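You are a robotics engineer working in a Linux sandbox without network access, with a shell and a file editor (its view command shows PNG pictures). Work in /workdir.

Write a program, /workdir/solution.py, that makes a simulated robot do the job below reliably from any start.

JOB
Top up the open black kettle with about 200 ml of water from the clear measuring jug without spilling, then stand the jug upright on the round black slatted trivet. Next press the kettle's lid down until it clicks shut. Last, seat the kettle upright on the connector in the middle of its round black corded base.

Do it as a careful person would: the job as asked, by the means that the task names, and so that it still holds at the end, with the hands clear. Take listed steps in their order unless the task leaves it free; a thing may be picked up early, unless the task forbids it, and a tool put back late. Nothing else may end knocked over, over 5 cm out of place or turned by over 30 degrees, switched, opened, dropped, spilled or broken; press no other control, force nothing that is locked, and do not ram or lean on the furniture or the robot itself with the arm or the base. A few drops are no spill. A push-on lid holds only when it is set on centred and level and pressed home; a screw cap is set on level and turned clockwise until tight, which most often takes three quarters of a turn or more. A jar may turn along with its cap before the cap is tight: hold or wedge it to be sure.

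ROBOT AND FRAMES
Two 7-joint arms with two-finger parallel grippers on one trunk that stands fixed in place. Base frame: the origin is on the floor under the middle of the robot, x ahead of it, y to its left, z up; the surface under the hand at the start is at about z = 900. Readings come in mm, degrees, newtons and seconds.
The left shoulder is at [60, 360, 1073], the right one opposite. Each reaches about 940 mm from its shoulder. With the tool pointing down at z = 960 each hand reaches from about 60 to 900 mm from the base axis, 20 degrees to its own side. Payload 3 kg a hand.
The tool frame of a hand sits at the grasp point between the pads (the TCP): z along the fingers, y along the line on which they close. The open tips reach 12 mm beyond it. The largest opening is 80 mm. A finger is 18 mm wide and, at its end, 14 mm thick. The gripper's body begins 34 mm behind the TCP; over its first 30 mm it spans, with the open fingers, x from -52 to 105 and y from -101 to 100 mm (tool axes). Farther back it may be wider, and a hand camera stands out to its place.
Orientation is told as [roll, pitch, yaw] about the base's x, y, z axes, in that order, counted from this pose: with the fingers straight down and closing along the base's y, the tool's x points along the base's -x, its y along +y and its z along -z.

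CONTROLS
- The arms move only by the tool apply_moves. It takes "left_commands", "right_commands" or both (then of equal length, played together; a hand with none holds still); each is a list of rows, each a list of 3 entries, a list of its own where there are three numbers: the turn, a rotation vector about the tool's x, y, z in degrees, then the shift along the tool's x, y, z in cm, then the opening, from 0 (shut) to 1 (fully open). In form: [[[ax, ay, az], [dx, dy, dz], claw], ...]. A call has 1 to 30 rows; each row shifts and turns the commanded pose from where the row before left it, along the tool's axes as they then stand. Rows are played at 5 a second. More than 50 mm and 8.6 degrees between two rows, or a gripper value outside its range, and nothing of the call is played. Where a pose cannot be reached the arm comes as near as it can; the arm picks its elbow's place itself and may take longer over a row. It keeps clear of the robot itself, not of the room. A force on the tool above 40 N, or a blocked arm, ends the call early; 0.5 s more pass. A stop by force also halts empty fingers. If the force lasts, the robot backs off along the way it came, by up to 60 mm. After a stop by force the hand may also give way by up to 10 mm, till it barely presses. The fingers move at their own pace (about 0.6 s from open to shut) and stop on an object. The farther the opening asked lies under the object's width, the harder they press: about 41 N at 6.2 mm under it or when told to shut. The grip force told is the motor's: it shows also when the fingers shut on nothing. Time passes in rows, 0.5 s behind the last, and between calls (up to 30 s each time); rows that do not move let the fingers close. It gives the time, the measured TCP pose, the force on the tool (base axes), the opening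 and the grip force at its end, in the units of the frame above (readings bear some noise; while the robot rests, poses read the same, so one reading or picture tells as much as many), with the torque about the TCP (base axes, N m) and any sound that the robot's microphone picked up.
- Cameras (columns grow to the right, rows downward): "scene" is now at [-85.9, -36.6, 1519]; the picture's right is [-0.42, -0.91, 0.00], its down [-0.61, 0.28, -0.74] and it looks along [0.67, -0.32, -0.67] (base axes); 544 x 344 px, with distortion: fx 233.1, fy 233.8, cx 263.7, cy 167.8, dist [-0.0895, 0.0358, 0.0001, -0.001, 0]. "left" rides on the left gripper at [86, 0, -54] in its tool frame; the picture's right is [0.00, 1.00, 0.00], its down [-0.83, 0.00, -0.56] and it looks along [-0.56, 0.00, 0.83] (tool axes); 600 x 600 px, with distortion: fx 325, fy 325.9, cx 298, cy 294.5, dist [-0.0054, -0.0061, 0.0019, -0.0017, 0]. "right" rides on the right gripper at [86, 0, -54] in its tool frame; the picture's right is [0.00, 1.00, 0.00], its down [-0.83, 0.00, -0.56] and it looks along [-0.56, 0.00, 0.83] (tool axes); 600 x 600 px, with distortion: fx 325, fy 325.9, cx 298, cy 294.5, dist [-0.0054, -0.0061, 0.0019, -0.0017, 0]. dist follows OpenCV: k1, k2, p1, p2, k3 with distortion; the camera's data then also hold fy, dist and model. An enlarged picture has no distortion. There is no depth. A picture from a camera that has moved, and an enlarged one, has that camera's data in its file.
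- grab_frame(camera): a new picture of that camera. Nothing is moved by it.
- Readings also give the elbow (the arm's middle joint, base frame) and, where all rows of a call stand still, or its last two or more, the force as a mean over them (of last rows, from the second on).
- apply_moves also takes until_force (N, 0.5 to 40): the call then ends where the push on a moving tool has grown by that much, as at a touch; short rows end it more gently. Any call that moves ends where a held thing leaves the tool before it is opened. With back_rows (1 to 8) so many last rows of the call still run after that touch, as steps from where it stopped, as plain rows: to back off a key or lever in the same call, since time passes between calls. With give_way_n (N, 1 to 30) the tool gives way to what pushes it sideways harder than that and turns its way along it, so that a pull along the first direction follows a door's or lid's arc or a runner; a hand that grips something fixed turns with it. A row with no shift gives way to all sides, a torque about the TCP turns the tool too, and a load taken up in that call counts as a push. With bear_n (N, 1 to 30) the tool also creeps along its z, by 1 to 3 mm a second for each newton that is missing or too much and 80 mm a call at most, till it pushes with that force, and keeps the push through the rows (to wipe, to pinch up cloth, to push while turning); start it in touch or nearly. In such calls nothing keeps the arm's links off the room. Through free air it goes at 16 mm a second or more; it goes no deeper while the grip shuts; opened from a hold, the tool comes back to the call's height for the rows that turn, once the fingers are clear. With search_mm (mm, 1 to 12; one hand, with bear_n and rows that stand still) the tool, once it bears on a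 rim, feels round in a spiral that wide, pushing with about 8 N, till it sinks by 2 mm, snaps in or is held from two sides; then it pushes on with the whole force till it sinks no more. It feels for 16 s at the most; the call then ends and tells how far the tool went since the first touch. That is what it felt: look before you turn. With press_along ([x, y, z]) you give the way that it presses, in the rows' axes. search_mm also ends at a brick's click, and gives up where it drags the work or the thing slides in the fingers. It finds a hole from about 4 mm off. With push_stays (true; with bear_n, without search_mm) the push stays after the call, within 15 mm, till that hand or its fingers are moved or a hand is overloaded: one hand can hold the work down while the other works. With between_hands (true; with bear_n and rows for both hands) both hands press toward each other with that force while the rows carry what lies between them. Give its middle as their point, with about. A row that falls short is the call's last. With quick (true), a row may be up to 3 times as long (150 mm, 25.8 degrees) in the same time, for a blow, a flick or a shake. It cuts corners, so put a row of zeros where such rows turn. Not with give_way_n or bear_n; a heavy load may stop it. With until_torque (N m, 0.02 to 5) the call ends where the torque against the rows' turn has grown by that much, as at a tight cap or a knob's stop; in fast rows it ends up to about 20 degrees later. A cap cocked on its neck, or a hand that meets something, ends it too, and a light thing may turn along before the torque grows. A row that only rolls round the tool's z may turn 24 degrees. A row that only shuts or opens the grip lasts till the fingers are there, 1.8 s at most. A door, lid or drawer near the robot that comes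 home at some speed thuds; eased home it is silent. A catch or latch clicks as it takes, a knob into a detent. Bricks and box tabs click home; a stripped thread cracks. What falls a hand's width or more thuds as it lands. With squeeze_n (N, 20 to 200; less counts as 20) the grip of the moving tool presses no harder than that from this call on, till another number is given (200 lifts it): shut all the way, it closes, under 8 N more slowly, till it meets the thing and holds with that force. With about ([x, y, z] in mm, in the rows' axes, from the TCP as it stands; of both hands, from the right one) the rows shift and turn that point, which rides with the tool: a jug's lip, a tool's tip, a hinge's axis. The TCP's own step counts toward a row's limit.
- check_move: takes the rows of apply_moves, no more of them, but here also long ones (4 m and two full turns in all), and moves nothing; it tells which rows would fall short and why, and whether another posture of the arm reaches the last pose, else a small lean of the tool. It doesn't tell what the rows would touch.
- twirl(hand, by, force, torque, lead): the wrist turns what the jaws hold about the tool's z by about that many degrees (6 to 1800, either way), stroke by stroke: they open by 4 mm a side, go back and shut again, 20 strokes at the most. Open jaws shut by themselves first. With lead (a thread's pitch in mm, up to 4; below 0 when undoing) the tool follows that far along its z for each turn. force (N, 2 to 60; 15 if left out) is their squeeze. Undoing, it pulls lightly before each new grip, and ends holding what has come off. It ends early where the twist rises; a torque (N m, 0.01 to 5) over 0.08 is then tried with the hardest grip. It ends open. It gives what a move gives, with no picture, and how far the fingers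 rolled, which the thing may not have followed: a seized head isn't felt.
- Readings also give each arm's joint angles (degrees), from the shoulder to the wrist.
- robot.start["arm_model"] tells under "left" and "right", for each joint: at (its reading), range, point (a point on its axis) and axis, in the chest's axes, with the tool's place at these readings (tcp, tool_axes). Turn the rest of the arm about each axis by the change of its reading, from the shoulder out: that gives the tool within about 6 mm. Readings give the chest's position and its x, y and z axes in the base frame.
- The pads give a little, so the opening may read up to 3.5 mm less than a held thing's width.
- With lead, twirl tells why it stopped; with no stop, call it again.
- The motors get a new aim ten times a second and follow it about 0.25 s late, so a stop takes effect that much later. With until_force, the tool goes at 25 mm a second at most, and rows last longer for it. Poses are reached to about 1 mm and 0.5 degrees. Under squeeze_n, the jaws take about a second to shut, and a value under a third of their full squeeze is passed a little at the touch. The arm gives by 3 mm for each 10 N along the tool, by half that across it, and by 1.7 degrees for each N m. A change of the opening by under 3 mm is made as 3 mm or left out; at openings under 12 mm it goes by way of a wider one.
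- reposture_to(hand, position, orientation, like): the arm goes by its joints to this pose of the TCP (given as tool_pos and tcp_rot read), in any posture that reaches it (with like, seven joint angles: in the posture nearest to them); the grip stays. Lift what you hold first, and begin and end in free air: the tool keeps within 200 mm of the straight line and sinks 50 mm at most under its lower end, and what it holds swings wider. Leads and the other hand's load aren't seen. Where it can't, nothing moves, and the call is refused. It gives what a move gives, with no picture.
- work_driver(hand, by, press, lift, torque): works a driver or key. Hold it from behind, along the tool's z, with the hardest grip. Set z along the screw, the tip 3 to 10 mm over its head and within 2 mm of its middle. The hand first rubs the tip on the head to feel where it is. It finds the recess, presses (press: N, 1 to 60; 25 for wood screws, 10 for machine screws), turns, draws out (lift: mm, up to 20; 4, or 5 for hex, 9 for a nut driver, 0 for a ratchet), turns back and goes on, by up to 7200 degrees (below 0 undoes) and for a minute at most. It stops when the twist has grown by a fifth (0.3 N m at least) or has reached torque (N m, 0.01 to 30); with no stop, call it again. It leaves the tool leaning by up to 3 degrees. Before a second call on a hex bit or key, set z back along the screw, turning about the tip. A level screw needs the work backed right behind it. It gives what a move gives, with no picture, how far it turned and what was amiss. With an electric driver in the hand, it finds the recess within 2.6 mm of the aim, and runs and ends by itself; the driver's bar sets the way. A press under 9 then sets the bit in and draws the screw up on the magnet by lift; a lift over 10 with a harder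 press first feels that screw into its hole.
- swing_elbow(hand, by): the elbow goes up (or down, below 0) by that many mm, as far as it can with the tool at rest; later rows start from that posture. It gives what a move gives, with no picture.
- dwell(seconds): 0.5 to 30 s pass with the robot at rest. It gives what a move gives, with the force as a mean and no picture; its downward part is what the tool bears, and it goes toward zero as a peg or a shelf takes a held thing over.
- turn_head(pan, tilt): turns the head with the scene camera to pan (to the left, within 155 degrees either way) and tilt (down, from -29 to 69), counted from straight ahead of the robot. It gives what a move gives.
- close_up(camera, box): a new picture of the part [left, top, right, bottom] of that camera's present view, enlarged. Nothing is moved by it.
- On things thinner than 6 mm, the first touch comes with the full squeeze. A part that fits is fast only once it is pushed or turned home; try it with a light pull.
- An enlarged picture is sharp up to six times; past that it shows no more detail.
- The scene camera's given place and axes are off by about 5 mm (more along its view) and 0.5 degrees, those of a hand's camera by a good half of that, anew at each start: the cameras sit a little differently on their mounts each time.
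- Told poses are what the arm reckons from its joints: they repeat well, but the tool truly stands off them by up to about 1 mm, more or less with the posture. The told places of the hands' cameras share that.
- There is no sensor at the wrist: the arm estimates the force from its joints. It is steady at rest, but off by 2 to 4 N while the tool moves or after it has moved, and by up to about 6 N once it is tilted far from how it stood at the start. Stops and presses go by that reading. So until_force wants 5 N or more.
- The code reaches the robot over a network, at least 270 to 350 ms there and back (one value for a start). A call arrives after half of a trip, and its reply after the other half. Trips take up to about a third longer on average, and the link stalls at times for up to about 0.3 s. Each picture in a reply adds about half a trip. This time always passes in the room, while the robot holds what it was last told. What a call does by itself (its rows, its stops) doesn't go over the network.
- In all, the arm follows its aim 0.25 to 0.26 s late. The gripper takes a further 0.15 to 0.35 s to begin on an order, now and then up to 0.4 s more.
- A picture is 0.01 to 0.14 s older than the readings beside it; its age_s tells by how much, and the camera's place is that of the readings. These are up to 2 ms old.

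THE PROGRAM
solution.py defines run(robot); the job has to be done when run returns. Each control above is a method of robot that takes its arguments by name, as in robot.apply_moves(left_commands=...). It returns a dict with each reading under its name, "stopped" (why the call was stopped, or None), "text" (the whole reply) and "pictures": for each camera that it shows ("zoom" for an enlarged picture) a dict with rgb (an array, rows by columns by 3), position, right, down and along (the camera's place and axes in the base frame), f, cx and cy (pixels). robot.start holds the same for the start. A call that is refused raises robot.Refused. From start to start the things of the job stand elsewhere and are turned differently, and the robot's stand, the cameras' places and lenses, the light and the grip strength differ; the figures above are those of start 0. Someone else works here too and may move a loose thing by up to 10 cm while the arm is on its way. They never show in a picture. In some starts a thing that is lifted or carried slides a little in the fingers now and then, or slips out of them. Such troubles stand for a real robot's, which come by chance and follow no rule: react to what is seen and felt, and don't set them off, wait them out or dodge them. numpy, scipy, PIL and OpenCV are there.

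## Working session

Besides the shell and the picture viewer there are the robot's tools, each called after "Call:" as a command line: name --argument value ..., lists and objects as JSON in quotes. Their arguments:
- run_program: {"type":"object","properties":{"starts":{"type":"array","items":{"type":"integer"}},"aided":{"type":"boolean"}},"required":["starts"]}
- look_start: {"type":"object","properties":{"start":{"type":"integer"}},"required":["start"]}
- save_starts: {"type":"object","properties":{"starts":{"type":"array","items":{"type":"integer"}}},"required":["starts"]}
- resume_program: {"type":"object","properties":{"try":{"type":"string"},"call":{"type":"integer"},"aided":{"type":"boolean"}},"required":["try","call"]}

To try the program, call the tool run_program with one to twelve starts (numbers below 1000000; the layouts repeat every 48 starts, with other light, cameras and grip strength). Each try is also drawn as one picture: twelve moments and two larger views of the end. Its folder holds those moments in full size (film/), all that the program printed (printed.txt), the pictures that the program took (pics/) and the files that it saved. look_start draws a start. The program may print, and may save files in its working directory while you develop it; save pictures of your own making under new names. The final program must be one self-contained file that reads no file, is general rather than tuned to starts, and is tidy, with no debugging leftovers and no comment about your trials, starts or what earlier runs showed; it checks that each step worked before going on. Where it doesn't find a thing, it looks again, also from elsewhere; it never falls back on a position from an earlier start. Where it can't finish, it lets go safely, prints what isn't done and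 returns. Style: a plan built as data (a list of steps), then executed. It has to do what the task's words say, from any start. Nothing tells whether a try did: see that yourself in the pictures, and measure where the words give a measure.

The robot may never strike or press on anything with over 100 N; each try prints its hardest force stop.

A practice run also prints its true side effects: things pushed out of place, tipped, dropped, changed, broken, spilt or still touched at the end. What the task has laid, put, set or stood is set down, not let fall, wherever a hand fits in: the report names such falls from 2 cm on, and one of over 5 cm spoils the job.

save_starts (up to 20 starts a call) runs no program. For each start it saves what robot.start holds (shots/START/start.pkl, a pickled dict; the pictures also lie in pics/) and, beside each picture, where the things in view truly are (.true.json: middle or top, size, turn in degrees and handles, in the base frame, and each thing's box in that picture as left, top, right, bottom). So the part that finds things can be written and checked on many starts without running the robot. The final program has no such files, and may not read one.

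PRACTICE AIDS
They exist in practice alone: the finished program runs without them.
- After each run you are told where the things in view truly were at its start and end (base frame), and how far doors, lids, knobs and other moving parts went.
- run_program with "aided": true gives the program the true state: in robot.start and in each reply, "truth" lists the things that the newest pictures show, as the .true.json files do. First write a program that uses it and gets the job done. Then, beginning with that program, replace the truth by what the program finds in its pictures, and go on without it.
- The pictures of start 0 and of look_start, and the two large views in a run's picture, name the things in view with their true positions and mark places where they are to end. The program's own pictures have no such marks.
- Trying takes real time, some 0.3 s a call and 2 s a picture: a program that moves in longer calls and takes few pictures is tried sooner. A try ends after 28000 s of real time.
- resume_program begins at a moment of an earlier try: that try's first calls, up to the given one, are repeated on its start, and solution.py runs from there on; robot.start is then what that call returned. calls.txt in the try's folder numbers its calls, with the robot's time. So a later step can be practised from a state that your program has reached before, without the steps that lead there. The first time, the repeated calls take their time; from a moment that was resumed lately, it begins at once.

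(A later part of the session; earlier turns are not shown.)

```bash
cd /workdir && cat tab.py mont.py && python tab.py | head -60
```

```text
import json,glob,pickle,os
for n in sorted(int(x) for x in os.listdir('shots')):
    T={}
    for f in glob.glob(f'shots/{n}/pics/*.true.json'):
        for t in json.load(open(f))['things']: T[t['name']]=t
    s=pickle.load(open(f'shots/{n}/start.pkl','rb'))
    def g(k):
        t=T.get(k)
        if not t: return None
        return (t.get('centre',t.get('top')),t.get('yaw'),t.get('size'))
    print(n,'jug',g('measuring jug'),'ket',g('kettle'),'tri',g('trivet'),'base',g('kettle base'),'lid',T.get('kettle lid',{}).get('now'), T.get('kettle',{}).get('foot_top_z'))
    print('     ',s['left_tool_pos'],s['left_tcp_rot'],s['right_tool_pos'],s['right_tcp_rot'],s['head pan, tilt'],s['chest position'],[k for k in T if k not in('measuring jug','kettle','trivet','kettle base','kettle lid')], T.get('hob power key',{}).get('centre'))
import sys,pickle,cv2,numpy as np,os
def sheet(ns,out):
    rows=[]
    for n in ns:
        s=pickle.load(open(f'shots/{n}/start.pkl','rb'))['pictures']
        a=cv2.resize(s['scene']['rgb'],(633,400));b=cv2.resize(s['left']['rgb'],(400,400),interpolation=cv2.INTER_AREA)[::-1,::-1];c=cv2.resize(s['right']['rgb'],(400,400),interpolation=cv2.INTER_AREA)[::-1,::-1]
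        r=np.hstack([a,b,c]).copy();cv2.putText(r,str(n),(5,30),0,1,(255,255,0),2);rows.append(r)
    cv2.imwrite(out,np.vstack(rows)[...,::-1])
if __name__=='__main__':
    sheet([int(x) for x in sys.argv[2:]],sys.argv[1])
0 jug ([377.0, -452.0, 972.0], -107.0, [173.0, 120.0, 145.0]) ket ([372.0, 39.0, 998.0], -48.0, [219.0, 156.0, 196.0]) tri ([768.0, -304.0, 918.0], -91.0, [122.0, 122.0]) base ([804.0, 193.0, 917.0], 18.0, [20.0, 20.0]) lid 81.8 [900.0, 1096.0]
      [464.4, 141.5, 1384.3] [0.0, 0.0, 0.0] [572.2, -368.8, 1331.6] [0.0, 0.1, 0.0] [-25.1, 42.0] [0.1, 0.1, 1073.0] ['hob power key'] [524.0, -490.0, 905.0]
1 jug ([404.0, -275.0, 972.0], -38.0, [173.0, 120.0, 145.0]) ket ([468.0, 178.0, 998.0], -111.0, [219.0, 156.0, 196.0]) tri ([730.0, -194.0, 918.0], -109.0, [122.0, 122.0]) base ([737.0, 219.0, 917.0], -59.0, [20.0, 20.0]) lid 81.8 [900.0, 1096.0]
      [454.9, 367.0, 1404.7] [0.0, 0.0, 0.0] [474.2, -101.5, 1368.7] [0.0, 0.0, -0.1] [-8.7, 47.4] [-0.0, -0.1, 1073.0] ['tap spout'] None
2 jug ([425.0, -373.0, 972.0], 88.0, [173.0, 120.0, 145.0]) ket ([406.0, 174.0, 998.0], -146.0, [219.0, 156.0, 196.0]) tri ([532.0, -110.0, 918.0], -74.0, [122.0, 122.0]) base ([887.0, 298.0, 917.0], -36.0, [20.0, 20.0]) lid 81.8 [900.0, 1096.0]
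      [467.4, 322.8, 1354.2] [0.1, 0.0, 0.0] [452.0, -360.2, 1354.5] [0.0, -0.1, -0.1] [-4.5, 49.4] [-0.1, 0.0, 1073.0] ['tap spout'] None
3 jug ([279.0, -183.0, 972.0], 171.0, [173.0, 120.0, 145.0]) ket ([428.0, 90.0, 998.0], 43.0, [219.0, 156.0, 196.0]) tri ([657.0, -240.0, 918.0], 177.0, [122.0, 122.0]) base ([830.0, 255.0, 917.0], 140.0, [20.0, 20.0]) lid 81.8 [900.0, 1096.0]
      [559.1, 362.7, 1330.8] [0.0, 0.0, 0.0] [498.4, -173.0, 1339.7] [0.1, -0.1, 0.0] [-6.2, 49.4] [-0.0, -0.2, 1072.9] ['tap spout', 'tap lever', 'kettle base plug'] None
4 jug ([371.0, -346.0, 972.0], -176.0, [173.0, 120.0, 145.0]) ket ([460.0, 153.0, 998.0], 69.0, [219.0, 156.0, 196.0]) tri ([611.0, -226.0, 918.0], 112.0, [122.0, 122.0]) base ([755.0, 236.0, 917.0], -106.0, [20.0, 20.0]) lid 81.8 [900.0, 1096.0]
      [443.0, 197.7, 1415.5] [0.0, 0.0, 0.0] [454.8, -168.7, 1391.2] [-0.2, 0.3, -0.1] [0.0, 46.0] [0.0, -0.1, 1072.9] [] None
5 jug ([402.0, -338.0, 972.0], -21.0, [173.0, 120.0, 145.0]) ket ([500.0, 138.0, 998.0], -63.0, [219.0, 156.0, 196.0]) tri ([703.0, -244.0, 918.0], 86.0, [122.0, 122.0]) base ([939.0, 284.0, 917.0], 93.0, [20.0, 20.0]) lid 81.8 [900.0, 1096.0]
      [433.7, 218.0, 1372.8] [0.0, 0.0, 0.0] [397.0, -103.5, 1387.8] [0.0, 0.0, 0.0] [-5.6, 44.8] [0.2, -0.0, 1073.0] [] None
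6 jug ([284.0, -273.0, 972.0], 106.0, [173.0, 120.0, 145.0]) ket ([286.0, 219.0, 998.0], 122.0, [219.0, 156.0, 196.0]) tri ([550.0, -141.0, 918.0], -77.0, [122.0, 122.0]) base ([684.0, 274.0, 917.0], 5.0, [20.0, 20.0]) lid 82.0 [900.0, 1096.0]
      [391.7, 286.3, 1431.3] [0.0, 0.0, 0.0] [573.3, -359.8, 1306.2] [0.0, 0.0, 0.0] [3.0, 51.9] [0.0, -0.1, 1073.0] ['duck piece', 'hob power key', 'minus key', 'plus key'] [474.0, -390.0, 905.0]
7 jug ([391.0, -209.0, 972.0], 122.0, [173.0, 120.0, 145.0]) ket ([450.0, 172.0, 998.0], 161.0, [219.0, 156.0, 196.0]) tri ([673.0, -143.0, 918.0], 13.0, [122.0, 122.0]) base ([766.0, 294.0, 917.0], 18.0, [20.0, 20.0]) lid 81.8 [900.0, 1096.0]
      [452.7, 320.1, 1356.5] [0.0, 0.0, 0.0] [333.6, -32.7, 1428.9] [0.1, 0.0, 0.1] [1.8, 37.7] [-0.0, -0.1, 1073.0] ['kettle switch'] None
8 jug ([403.0, -456.0, 972.0], -109.0, [173.0, 120.0, 145.0]) ket ([462.0, 95.0, 998.0], -5.0, [219.0, 156.0, 196.0]) tri ([493.0, -216.0, 918.0], 67.0, [122.0, 122.0]) base ([729.0, 237.0, 917.0], 8.0, [20.0, 20.0]) lid 81.8 [900.0, 1096.0]
      [510.4, 282.5, 1374.0] [-0.1, 0.0, -0.1] [385.7, -138.9, 1411.4] [0.1, -0.1, 0.0] [-19.7, 48.7] [0.0, 0.0, 1073.1] ['tap spout'] None
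9 jug ([346.0, -298.0, 972.0], -114.0, [173.0, 120.0, 145.0]) ket ([480.0, 35.0, 998.0], -87.0, [219.0, 156.0, 196.0]) tri ([550.0, -262.0, 918.0], 88.0, [122.0, 122.0]) base ([771.0, 175.0, 917.0], 37.0, [20.0, 20.0]) lid 81.8 [900.0, 1096.0]
      [384.4, 144.6, 1418.6] [0.0, -0.1, 0.0] [423.1, -237.4, 1435.7] [0.0, -0.1, 0.0] [-18.4, 39.8] [-0.1, -0.1, 1073.0] [] None
10 jug ([370.0, -204.0, 972.0], 70.0, [173.0, 120.0, 145.0]) ket ([447.0, 61.0, 998.0], -41.0, [219.0, 156.0, 196.0]) tri ([630.0, -208.0, 918.0], 111.0, [122.0, 122.0]) base ([931.0, 264.0, 917.0], -25.0, [20.0, 20.0]) lid 81.8 [900.0, 1096.0]
      [424.0, 235.9, 1383.6] [0.0, 0.0, 0.0] [439.4, -205.6, 1378.8] [0.1, 0.0, 0.0] [-11.7, 37.3] [-0.0, -0.1, 1073.0] [] None
11 jug ([316.0, -422.0, 972.0], 45.0, [173.0, 120.0, 145.0]) ket ([464.0, 122.0, 998.0], -67.0, [219.0, 156.0, 196.0]) tri ([740.0, -243.0, 918.0], 74.0, [122.0, 122.0]) base ([826.0, 226.0, 917.0], 47.0, [20.0, 20.0]) lid 81.8 [900.0, 1096.0]
      [486.3, 246.3, 1395.4] [0.0, 0.0, 0.0] [454.1, -171.5, 1376.0] [0.0, 0.0, 0.0] [-17.3, 46.0] [0.1, 0.0, 1072.9] ['tap spout'] None
12 jug ([311.0, -355.0, 972.0], 157.0, [173.0, 120.0, 145.0]) ket ([284.0, 119.0, 998.0], 137.0, [219.0, 156.0, 196.0]) tri ([591.0, -224.0, 918.0], -3.0, [122.0, 122.0]) base ([857.0, 291.0, 917.0], -108.0, [20.0, 20.0]) lid 81.8 [900.0, 1096.0]
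      [433.9, 217.2, 1418.1] [0.0, 0.0, 0.1] [458.4, -157.6, 1374.9] [0.0, 0.0, 0.0] [-4.5, 50.0] [-0.1, 0.1, 1072.9] [] None
13 jug ([300.0, -262.0, 972.0], -59.0, [173.0, 120.0, 145.0]) ket ([371.0, 0.0, 998.0], 10.0, [219.0, 156.0, 196.0]) tri ([628.0, -174.0, 909.0], 167.0, [180.0, 180.0, 18.0]) base ([869.0, 276.0, 906.0], -115.0, [20.0, 20.0]) lid 81.8 [900.0, 1096.0]
      [389.7, 129.5, 1424.7] [0.0, 0.0, 0.0] [553.0, -256.8, 1346.1] [0.0, 0.0, 0.0] [-11.6, 48.7] [-0.1, 0.1, 1073.1] [] None
14 jug ([398.0, -424.0, 972.0], -142.0, [173.0, 120.0, 145.0]) ket ([408.0, -64.0, 998.0], 81.0, [219.0, 156.0, 196.0]) tri ([732.0, -296.0, 918.0], -179.0, [122.0, 122.0]) base ([793.0, 154.0, 917.0], -60.0, [20.0, 20.0]) lid 81.8 [900.0, 1096.0]
      [407.1, 53.8, 1352.8] [0.0, 0.0, 0.1] [406.7, -264.4, 1377.7] [0.0, 0.0, 0.0] [-20.9, 43.3] [-0.1, -0.1, 1072.7] [] None
15 jug ([410.0, -412.0, 972.0], -61.0, [173.0, 120.0, 145.0]) ket ([462.0, 195.0, 998.0], 122.0, [219.0, 156.0, 196.0]) tri ([607.0, -146.0, 918.0], 69.0, [122.0, 122.0]) base ([945.0, 327.0, 917.0], -58.0, [20.0, 20.0]) lid 81.8 [900.0, 1096.0]
      [548.6, 296.4, 1331.7] [0.0, 0.0, -0.1] [397.9, -101.1, 1387.5] [0.0, 0.0, 0.0] [-10.1, 37.8] [-0.0, 0.0, 1073.1] ['kettle switch', 'tap spout'] None
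16 jug ([392.0, -387.0, 972.0], -68.0, [173.0, 120.0, 145.0]) ket ([376.0, -44.0, 998.0], 76.0, [219.0, 156.0, 196.0]) tri ([602.0, -235.0, 918.0], -174.0, [122.0, 122.0]) base ([959.0, 291.0, 917.0], -121.0, [20.0, 20.0]) lid 81.8 [900.0, 1096.0]
      [323.1, 89.7, 1433.6] [0.1, 0.1, -0.2] [383.5, -297.2, 1425.0] [0.0, 0.1, 0.0] [-8.6, 49.3] [-0.0, 0.0, 1073.1] [] None
17 jug ([398.0, -232.0, 972.0], -120.0, [173.0, 120.0, 145.0]) ket ([341.0, 59.0, 998.0], 137.0, [219.0, 156.0, 196.0]) tri ([626.0, 5.0, 918.0], -163.0, [122.0, 122.0]) base ([868.0, 410.0, 923.0], 139.0, [20.0, 20.0]) lid 81.8 [900.0, 1096.0]
      [483.3, 254.7, 1349.1] [0.0, 0.0, 0.0] [474.9, -99.2, 1339.0] [0.0, 0.0, 0.0] [-7.0, 44.2] [-0.0, 0.0, 1072.9] [] None
18 jug ([280.0, -281.0, 972.0], -47.0, [173.0, 120.0, 145.0]) ket ([423.0, -9.0, 998.0], 15.0, [219.0, 156.0, 196.0]) tri ([563.0, -227.0, 918.0], -86.0, [122.0, 122.0]) base ([859.0, 316.0, 917.0], -13.0, [20.0, 20.0]) lid 81.8 [900.0, 1096.0]
      [397.2, 104.5, 1400.3] [0.0, 0.0, 0.0] [423.3, -237.3, 1398.7] [0.0, 0.0, 0.0] [-6.5, 44.8] [0.1, 0.1, 1073.0] [] None
20 jug ([430.0, -353.0, 972.0], -16.0, [173.0, 120.0, 145.0]) ket ([327.0, 194.0, 998.0], -53.0, [219.0, 156.0, 196.0]) tri ([564.0, -84.0, 918.0], -107.0, [122.0, 122.0]) base ([777.0, 330.0, 920.0], -123.0, [20.0, 20.0]) lid 82.0 [900.0, 1096.0]
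      [476.9, 357.5, 1354.6] [0.0, 0.1, -0.1] [452.0, -359.6, 1355.5] [0.0, -0.1, 0.0] [3.8, 43.7] [-0.2, -0.0, 1073.0] ['tap spout'] None
21 jug ([271.0, -292.0, 972.0], 63.0, [173.0, 120.0, 145.0]) ket ([431.0, 106.0, 998.0], -21.0, [219.0, 156.0, 196.0]) tri ([541.0, -161.0, 918.0], 80.0, [122.0, 122.0]) base ([846.0, 356.0, 920.0], -78.0, [20.0, 20.0]) lid 81.8 [900.0, 1096.0]
      [437.4, 208.9, 1423.0] [0.0, 0.0, -0.1] [387.6, -135.5, 1420.4] [0.1, 0.0, -0.1] [-17.7, 41.1] [-0.1, 0.1, 1073.1] [] None
22 jug ([306.0, -474.0, 972.0], -20.0, [173.0, 120.0, 145.0]) ket ([500.0, 56.0, 998.0], 27.0, [219.0, 156.0, 196.0]) tri ([613.0, -221.0, 918.0], -166.0, [122.0, 122.0]) base ([765.0, 128.0, 917.0], -112.0, [20.0, 20.0]) lid 81.8 [900.0, 1096.0]
      [439.6, 205.2, 1395.5] [0.0, -0.1, 0.0] [482.8, -277.8, 1406.4] [0.0, 0.0, 0.0] [-12.1, 41.9] [-0.0, 0.1, 1073.0] [] None
23 jug ([422.0, -478.0, 972.0], -164.0, [173.0, 120.0, 145.0]) ket ([447.0, 31.0, 998.0], -61.0, [219.0, 156.0, 196.0]) tri ([535.0, -261.0, 918.0], -92.0, [122.0, 122.0]) base ([906.0, 220.0, 917.0], -113.0, [20.0, 20.0]) lid 81.8 [900.0, 1096.0]
      [451.8, 175.8, 1370.5] [0.0, 0.0, -0.2] [421.8, -239.8, 1353.0] [-0.1, 0.0, 0.0] [-21.3, 46.0] [0.0, 0.1, 1073.0] [] None
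24 jug ([418.0, -305.0, 972.0], 8.0, [173.0, 120.0, 145.0]) ket ([465.0, 28.0, 998.0], 174.0, [219.0, 156.0, 196.0]) tri ([672.0, -192.0, 918.0], -6.0, [122.0, 122.0]) base ([958.0, 292.0, 917.0], -126.0, [20.0, 20.0]) lid 81.8 [900.0, 1096.0]
      [445.8, 191.3, 1347.3] [0.0, 0.0, 0.0] [445.0, -193.0, 1381.7] [0.0, 0.0, 0.0] [-13.0, 35.1] [-0.1, 0.0, 1073.1] ['kettle switch'] None
25 jug ([353.0, -352.0, 972.0], -26.0, [173.0, 120.0, 145.0]) ket ([398.0, 36.0, 998.0], 152.0, [219.0, 156.0, 196.0]) tri ([600.0, -190.0, 918.0], -90.0, [122.0, 122.0]) base ([891.0, 323.0, 917.0], 159.0, [20.0, 20.0]) lid 81.8 [900.0, 1096.0]
      [427.4, 229.4, 1430.0] [0.0, 0.0, 0.0] [459.0, -157.7, 1357.2] [0.0, 0.1, -0.1] [-5.0, 39.4] [0.0, 0.0, 1073.2] [] None
26 jug ([393.0, -302.0, 972.0], 103.0, [173.0, 120.0, 145.0]) ket ([522.0, 84.0, 998.0], -75.0, [219.0, 156.0, 196.0]) tri ([661.0, -187.0, 918.0], -124.0, [122.0, 122.0]) base ([933.0, 326.0, 906.0], -45.0, [20.0, 20.0]) lid 81.8 [900.0, 1096.0]
      [448.0, 186.9, 1358.0] [-0.1, -0.2, 0.1] [465.4, -137.7, 1377.0] [0.0, 0.0, 0.0] [-0.7, 35.7] [-0.1, 0.0, 1072.9] [] None
27 jug ([522.0, -216.0, 972.0], 178.0, [173.0, 120.0, 145.0]) ket ([392.0, 129.0, 998.0], 180.0, [219.0, 156.0, 196.0]) tri ([672.0, -46.0, 918.0], -3.0, [122.0, 122.0]) base ([930.0, 391.0, 924.0], 113.0, [20.0, 20.0]) lid 81.8 [900.0, 1096.0]
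      [493.3, 357.4, 1404.7] [0.0, 0.0, 0.0] [330.4, -59.3, 1425.0] [0.0, 0.0, 0.0] [11.8, 41.0] [-0.1, 0.1, 1072.7] ['tap spout'] None
28 jug ([253.0, -223.0, 972.0], 69.0, [173.0, 120.0, 145.0]) ket ([400.0, 146.0, 998.0], -154.0, [219.0, 156.0, 196.0]) tri ([561.0, -165.0, 918.0], -81.0, [122.0, 122.0]) base ([828.0, 349.0, 920.0], 117.0, [20.0, 20.0]) lid 81.8 [900.0, 1096.0]
      [434.8, 283.9, 1365.5] [0.0, 0.0, 0.0] [573.4, -360.2, 1306.4] [0.0, 0.0, 0.0] [-8.6, 46.6] [0.1, -0.1, 1073.2] ['duck piece', 'hob power key', 'minus key', 'plus key'] [474.0, -390.0, 905.0]
29 jug ([413.0, -388.0, 972.0], -15.0, [173.0, 120.0, 145.0]) ket ([444.0, 13.0, 998.0], -43.0, [219.0, 156.0, 196.0]) tri ([715.0, -68.0, 918.0], -72.0, [122.0, 122.0]) base ([977.0, 321.0, 906.0], -40.0, [20.0, 20.0]) lid 81.8 [900.0, 1096.0]
      [458.7, 233.7, 1371.4] [0.0, 0.0, 0.0] [539.5, -185.8, 1342.4] [0.0, 0.0, 0.0] [-12.8, 46.3] [0.1, -0.1, 1072.9] [] None
30 jug ([382.0, -248.0, 972.0], 14.0, [173.0, 120.0, 145.0]) ket ([417.0, 40.0, 998.0], -1.0, [219.0, 156.0, 196.0]) tri ([638.0, -193.0, 918.0], 169.0, [122.0, 122.0]) base ([749.0, 286.0, 917.0], -127.0, [20.0, 20.0]) lid 81.8 [900.0, 1096.0]
      [484.9, 175.2, 1334.7] [0.0, 0.0, 0.0] [509.1, -251.7, 1390.8] [0.0, 0.0, 0.0] [-15.1, 45.9] [0.1, 0.0, 1073.1] [] NoneException ignored on flushing sys.stdout:
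BrokenPipeError: [Errno 32] Broken pipe
```

```bash
cd /workdir && python mont.py v/m.png 0 33 37 && cat dev/e8.py && cat shots/0/pics/*scene.true.json | head -c 2500; ls runs/011_start8 runs/011_start8/pics
```

```text
def run(robot):
    b=Bot(robot);rng=np.random.default_rng(1);data=[]
    b.repo('left',pose([300,560,1400],R0))
    h='right'
    def rnd():
        return pose([rng.uniform(300,600),rng.uniform(-400,100),rng.uniform(1280,1350)],Rax([0,0,1],rng.uniform(-180,180))@Rax([0,1,0],rng.uniform(-55,55))@R0)
    for trial in range(14):
        while True:
            A=rnd();Q=ik_all(h,A)
            if len(Q)==0: continue
            Q=Q[(margin(Q)>15)&(chain(Q)[1][:,2]>1230)]
            if len(Q): break
        q=Q[rng.integers(len(Q))]
        if b.repo(h,A,like=np.degrees(q)) is None: continue
        B=rnd();B[:3,:3]=Rax(rng.normal(size=3)*[1,1,2],rng.uniform(30,80))@A[:3,:3]
        if B[2,2]>-.3: B[:3,:3]=Rax([0,0,1],rng.uniform(-80,80))@A[:3,:3]
        rows=b.rows(A,B,1,12,2.5);seq=[(b.last[h+'_joint angles'],b.tool(h),None)]
        r=b.call('check_move',right_commands=b.rows(A,B,1,400,60));print('CHECK',r['text'])
        for i in range(0,len(rows),6):
            r=b.call('apply_moves',right_commands=rows[i:i+6]);seq.append((r[h+'_joint angles'],b.tool(h),len(rows[i:i+6])))
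            print(r[h+'_joint angles'],r['stopped'],[l for l in r['text'].split('\n') if not l.startswith(('left_','right_','chest','head','t:','right joints'))])
        data.append(seq)
        if trial%4==0:
            for by in(40,-80):
                try:
                    r=b.call('swing_elbow',hand=h,by=by);print('swing',by,r[h+'_joint angles'],r['right_elbow'],r['t'],[l for l in r['text'].split('\n') if not l.startswith(('left_','right_','chest','head','t:','right joints'))])
                except robot.Refused as e: print(e)
    pickle.dump(data,open('data.pkl','wb'))
{"time_s": 0.0, "things": [{"name": "measuring jug", "centre": [377.0, -452.0, 972.0], "size": [173.0, 120.0, 145.0], "yaw": -107.0, "tilt": 0, "foot_top_z": [900.0, 1045.0], "handles": [[353.0, -529.0, 980.0]], "box": [291, 142, 341, 195]}, {"name": "kettle", "centre": [372.0, 39.0, 998.0], "size": [219.0, 156.0, 196.0], "yaw": -48.0, "tilt": 0, "foot_top_z": [900.0, 1096.0], "handles": [[434.0, -30.0, 1013.0]], "box": [118, 172, 196, 269]}, {"name": "trivet", "top": [768.0, -304.0, 918.0], "size": [122.0, 122.0], "yaw": -91.0}, {"name": "kettle lid", "centre": [387.0, 24.0, 1156.0], "handles": [[400.0, 8.0, 1176.0]], "moves": "turns", "axis": [0.75, 0.67, 0.0], "pivot": [392.0, 17.0, 1099.0], "now": 81.8, "shut_open": [0.0, 82.0], "box": [131, 149, 175, 185]}, {"name": "kettle base", "top": [804.0, 193.0, 917.0], "size": [20.0, 20.0], "yaw": 18.0}, {"name": "hob power key", "centre": [524.0, -490.0, 905.0], "handles": [[524.0, -490.0, 907.0]], "moves": "slides", "axis": [0.0, 0.0, -1.0], "now": -0.0, "shut_open": [0.0, 2.0]}]}runs/011_start8:
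calls.txt
film
film.png
pics
printed.txt
solution.py

runs/011_start8/pics:
000_left.json
000_left.png
000_right.json
000_right.png
000_scene.json
000_scene.png
005_right.json
005_right.png
009_right.json
009_right.png
011_right.json
011_right.png
021_left.json
021_left.png
022_zoom.json
022_zoom.png
023_right.json
023_right.png
027_left.json
027_left.png
028_zoom.json
028_zoom.png
029_right.json
029_right.png
033_left.json
033_left.png
034_zoom.json
034_zoom.png
035_right.json
035_right.png
039_left.json
039_left.png
040_zoom.json
040_zoom.png
041_right.json
041_right.png
045_left.json
045_left.png
046_zoom.json
046_zoom.png
047_right.json
047_right.png
051_right.json
051_right.png
054_right.json
054_right.png
```

View /workdir/v/m.png

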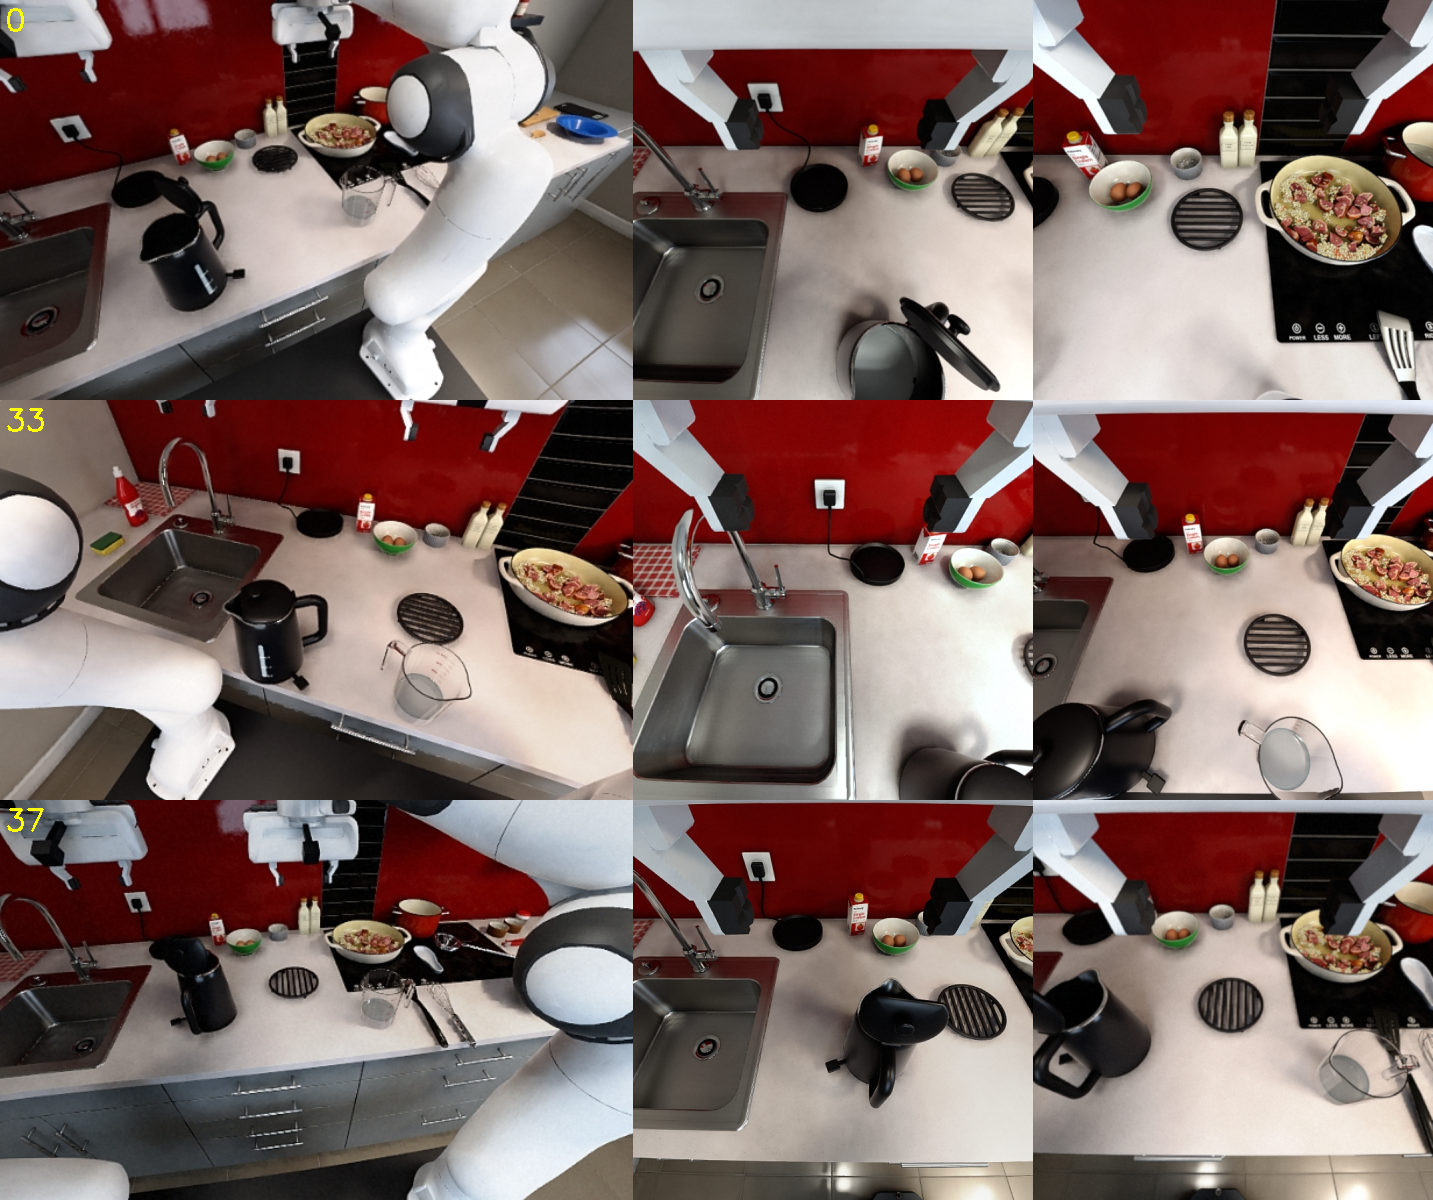

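```bash
cd /workdir && python -c "
import pickle,cv2,numpy as np
for d in('005_start1','006_start1','007_start24'):
    v=pickle.load(open(f'runs/{d}/views.pkl','rb'));print(d,[(k,x['rgb'].shape) for k,x in v.items() if isinstance(x,dict) and 'rgb' in x])
v=pickle.load(open('runs/006_start1/views.pkl','rb'));w=pickle.load(open('runs/005_start1/views.pkl','rb'));v={**w,**v}
ims=[cv2.resize(v[k]['rgb'],(600,600))[...,::-1] for k in('jside_z','jtop_z')]
ims+=[cv2.imread(f'runs/011_start8/pics/{k}.png') for k in('005_right','011_right','023_right','035_right')]
ims=[cv2.resize(i,(600,600)) for i in ims]
cv2.imwrite('v/m.png',np.vstack([np.hstack(ims[:3]),np.hstack(ims[3:])]))
"; cat dev/e7.py
```

```text
def run(robot):
    b=Bot(robot);h='right'
    J=jframe(robot.start);K=kframe(robot.start)
    b.grip(h,.7)
    Gj=grasp(78,129,35,True);G=J@Gj
    repo(b,h,shift(back(G,90),[0,0,60]));b.go(h,back(G,90));b.call('grab_frame',camera=h)
    b.go(h,G,mm=10);r=b.grip(h,0);b.call('grab_frame',camera=h)
    r=b.go(h,shift(G,[0,0,60]),mm=8);tr(r,'measuring jug');b.call('grab_frame',camera=h)
    az=-135
    def at(tilt,d,hh):
        R=Rax([0,0,1],az)@Rax([0,1,0],-tilt);lip=K[:3,3]+hd(az)*d+[0,0,196+hh]
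        return pose(lip-R@[-72,0,145],R)@Gj
    eye=K[:3,3]+hd(az-90)*330+[0,0,360]
    repo(b,'left',cam_pose(eye,K[:3,3]+[0,0,220]))
    r=b.go(h,shift(G,[0,0,170]),mm=15)
    r=b.go(h,at(0,120,100),mm=15,deg=4);tr(r,'measuring jug')
    r=b.go(h,at(35,30,55),mm=10,deg=3);tr(r,'measuring jug')
    for t in (45,50,54,58,62,66):
        r=b.go(h,at(t,25,40),mm=5,deg=1);tr(r,'measuring jug');extra(r)
        if t>=50:
            zoom(b,'left',K[:3,3]+[0,0,240],130);b.call('grab_frame',camera=h)
            r=b.call('dwell',seconds=2);extra(r);print(r['right_mean force'])
    r=b.go(h,at(35,30,55),mm=10,deg=3);tr(r,'measuring jug');b.call('grab_frame',camera=h)
    r=b.go(h,at(-8,120,100),mm=15,deg=4);tr(r,'measuring jug');b.call('grab_frame',camera=h)
    print(r['truth'])Traceback (most recent call last):
  File "<string>", line 4, in <module>
    v=pickle.load(open(f'runs/{d}/views.pkl','rb'));print(d,[(k,x['rgb'].shape) for k,x in v.items() if isinstance(x,dict) and 'rgb' in x])
                                                                                           ^^^^^^^
AttributeError: 'list' object has no attribute 'items'
```

View /workdir/v/m.png

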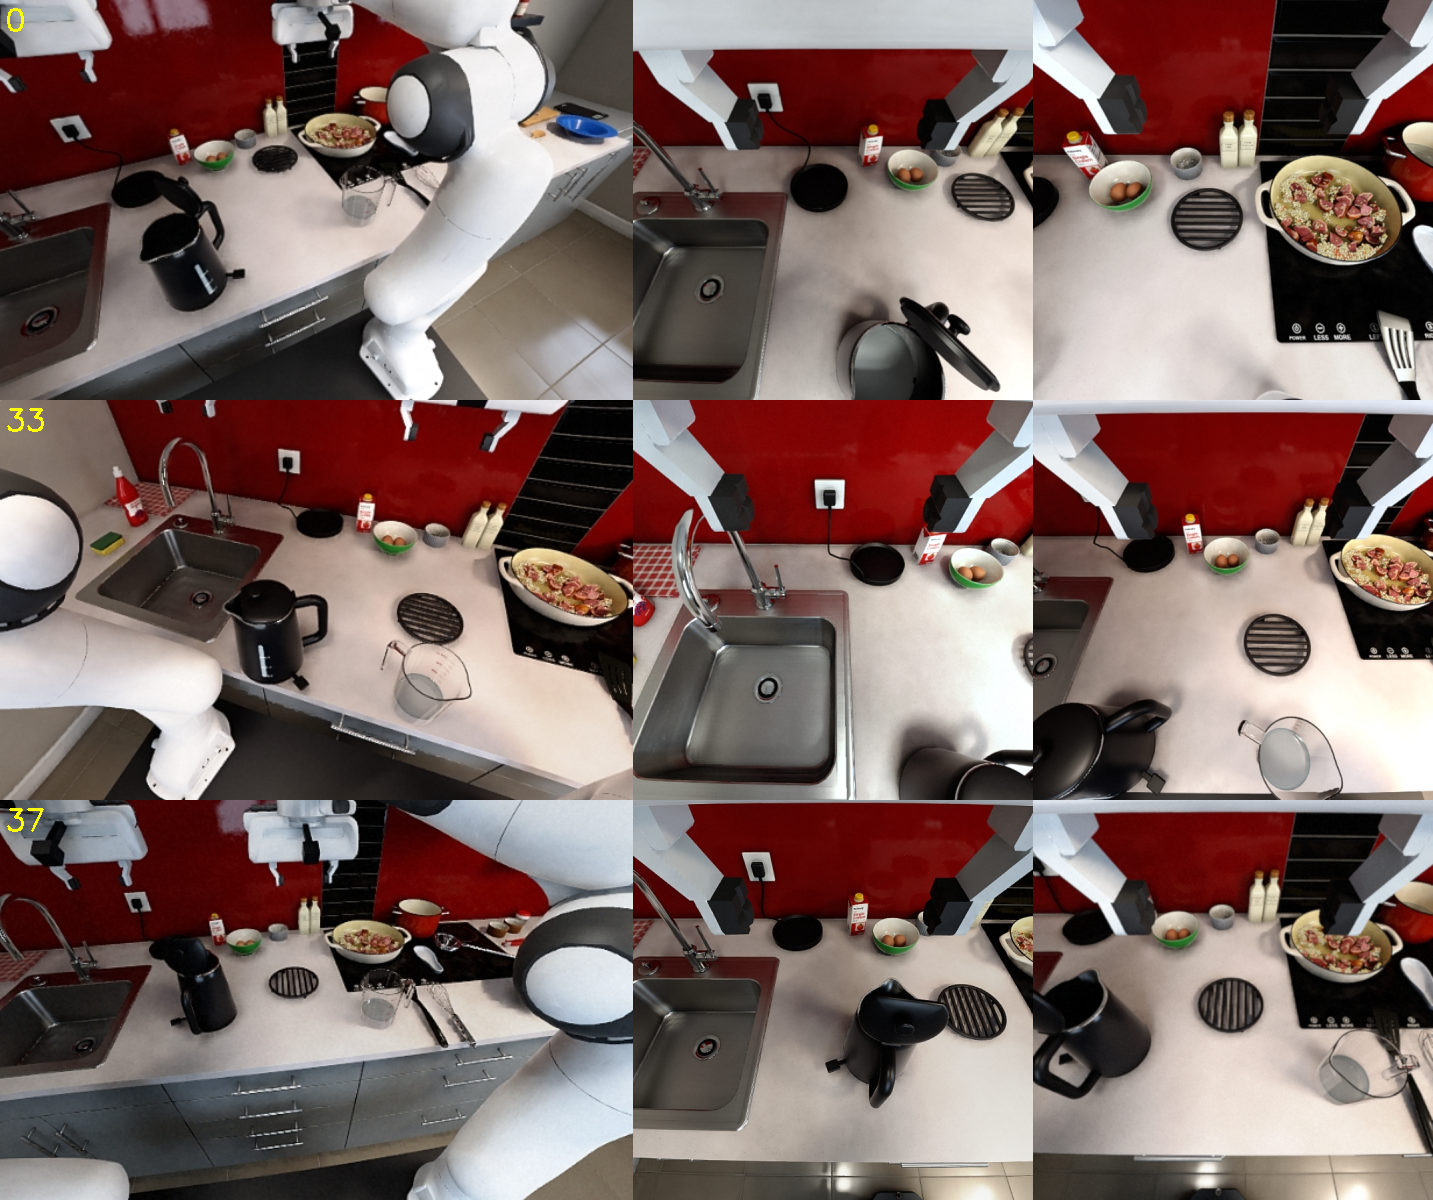

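```bash
cd /workdir && python -c "
import pickle,cv2,numpy as np
v=pickle.load(open('runs/006_start1/views.pkl','rb'))
if isinstance(v,(list,tuple)): print([type(x) for x in v]); v=v[0]
print(list(v))
ims=[cv2.resize(v[k]['rgb'],(600,600))[...,::-1] for k in('jside_z','jtop_z')]
ims+=[cv2.imread(f'runs/011_start8/pics/{k}.png') for k in('005_right','011_right','023_right','035_right')]
ims=[cv2.resize(i,(600,600)) for i in ims]
cv2.imwrite('v/m2.png',np.vstack([np.hstack(ims[:3]),np.hstack(ims[3:])]))
"
```

```text
['jside', 'jside_z', 'jtop', 'jtop_z', 'ktop', 'ktop_z', 'btop', 'btop_z', 'bside', 'bside_z']
```

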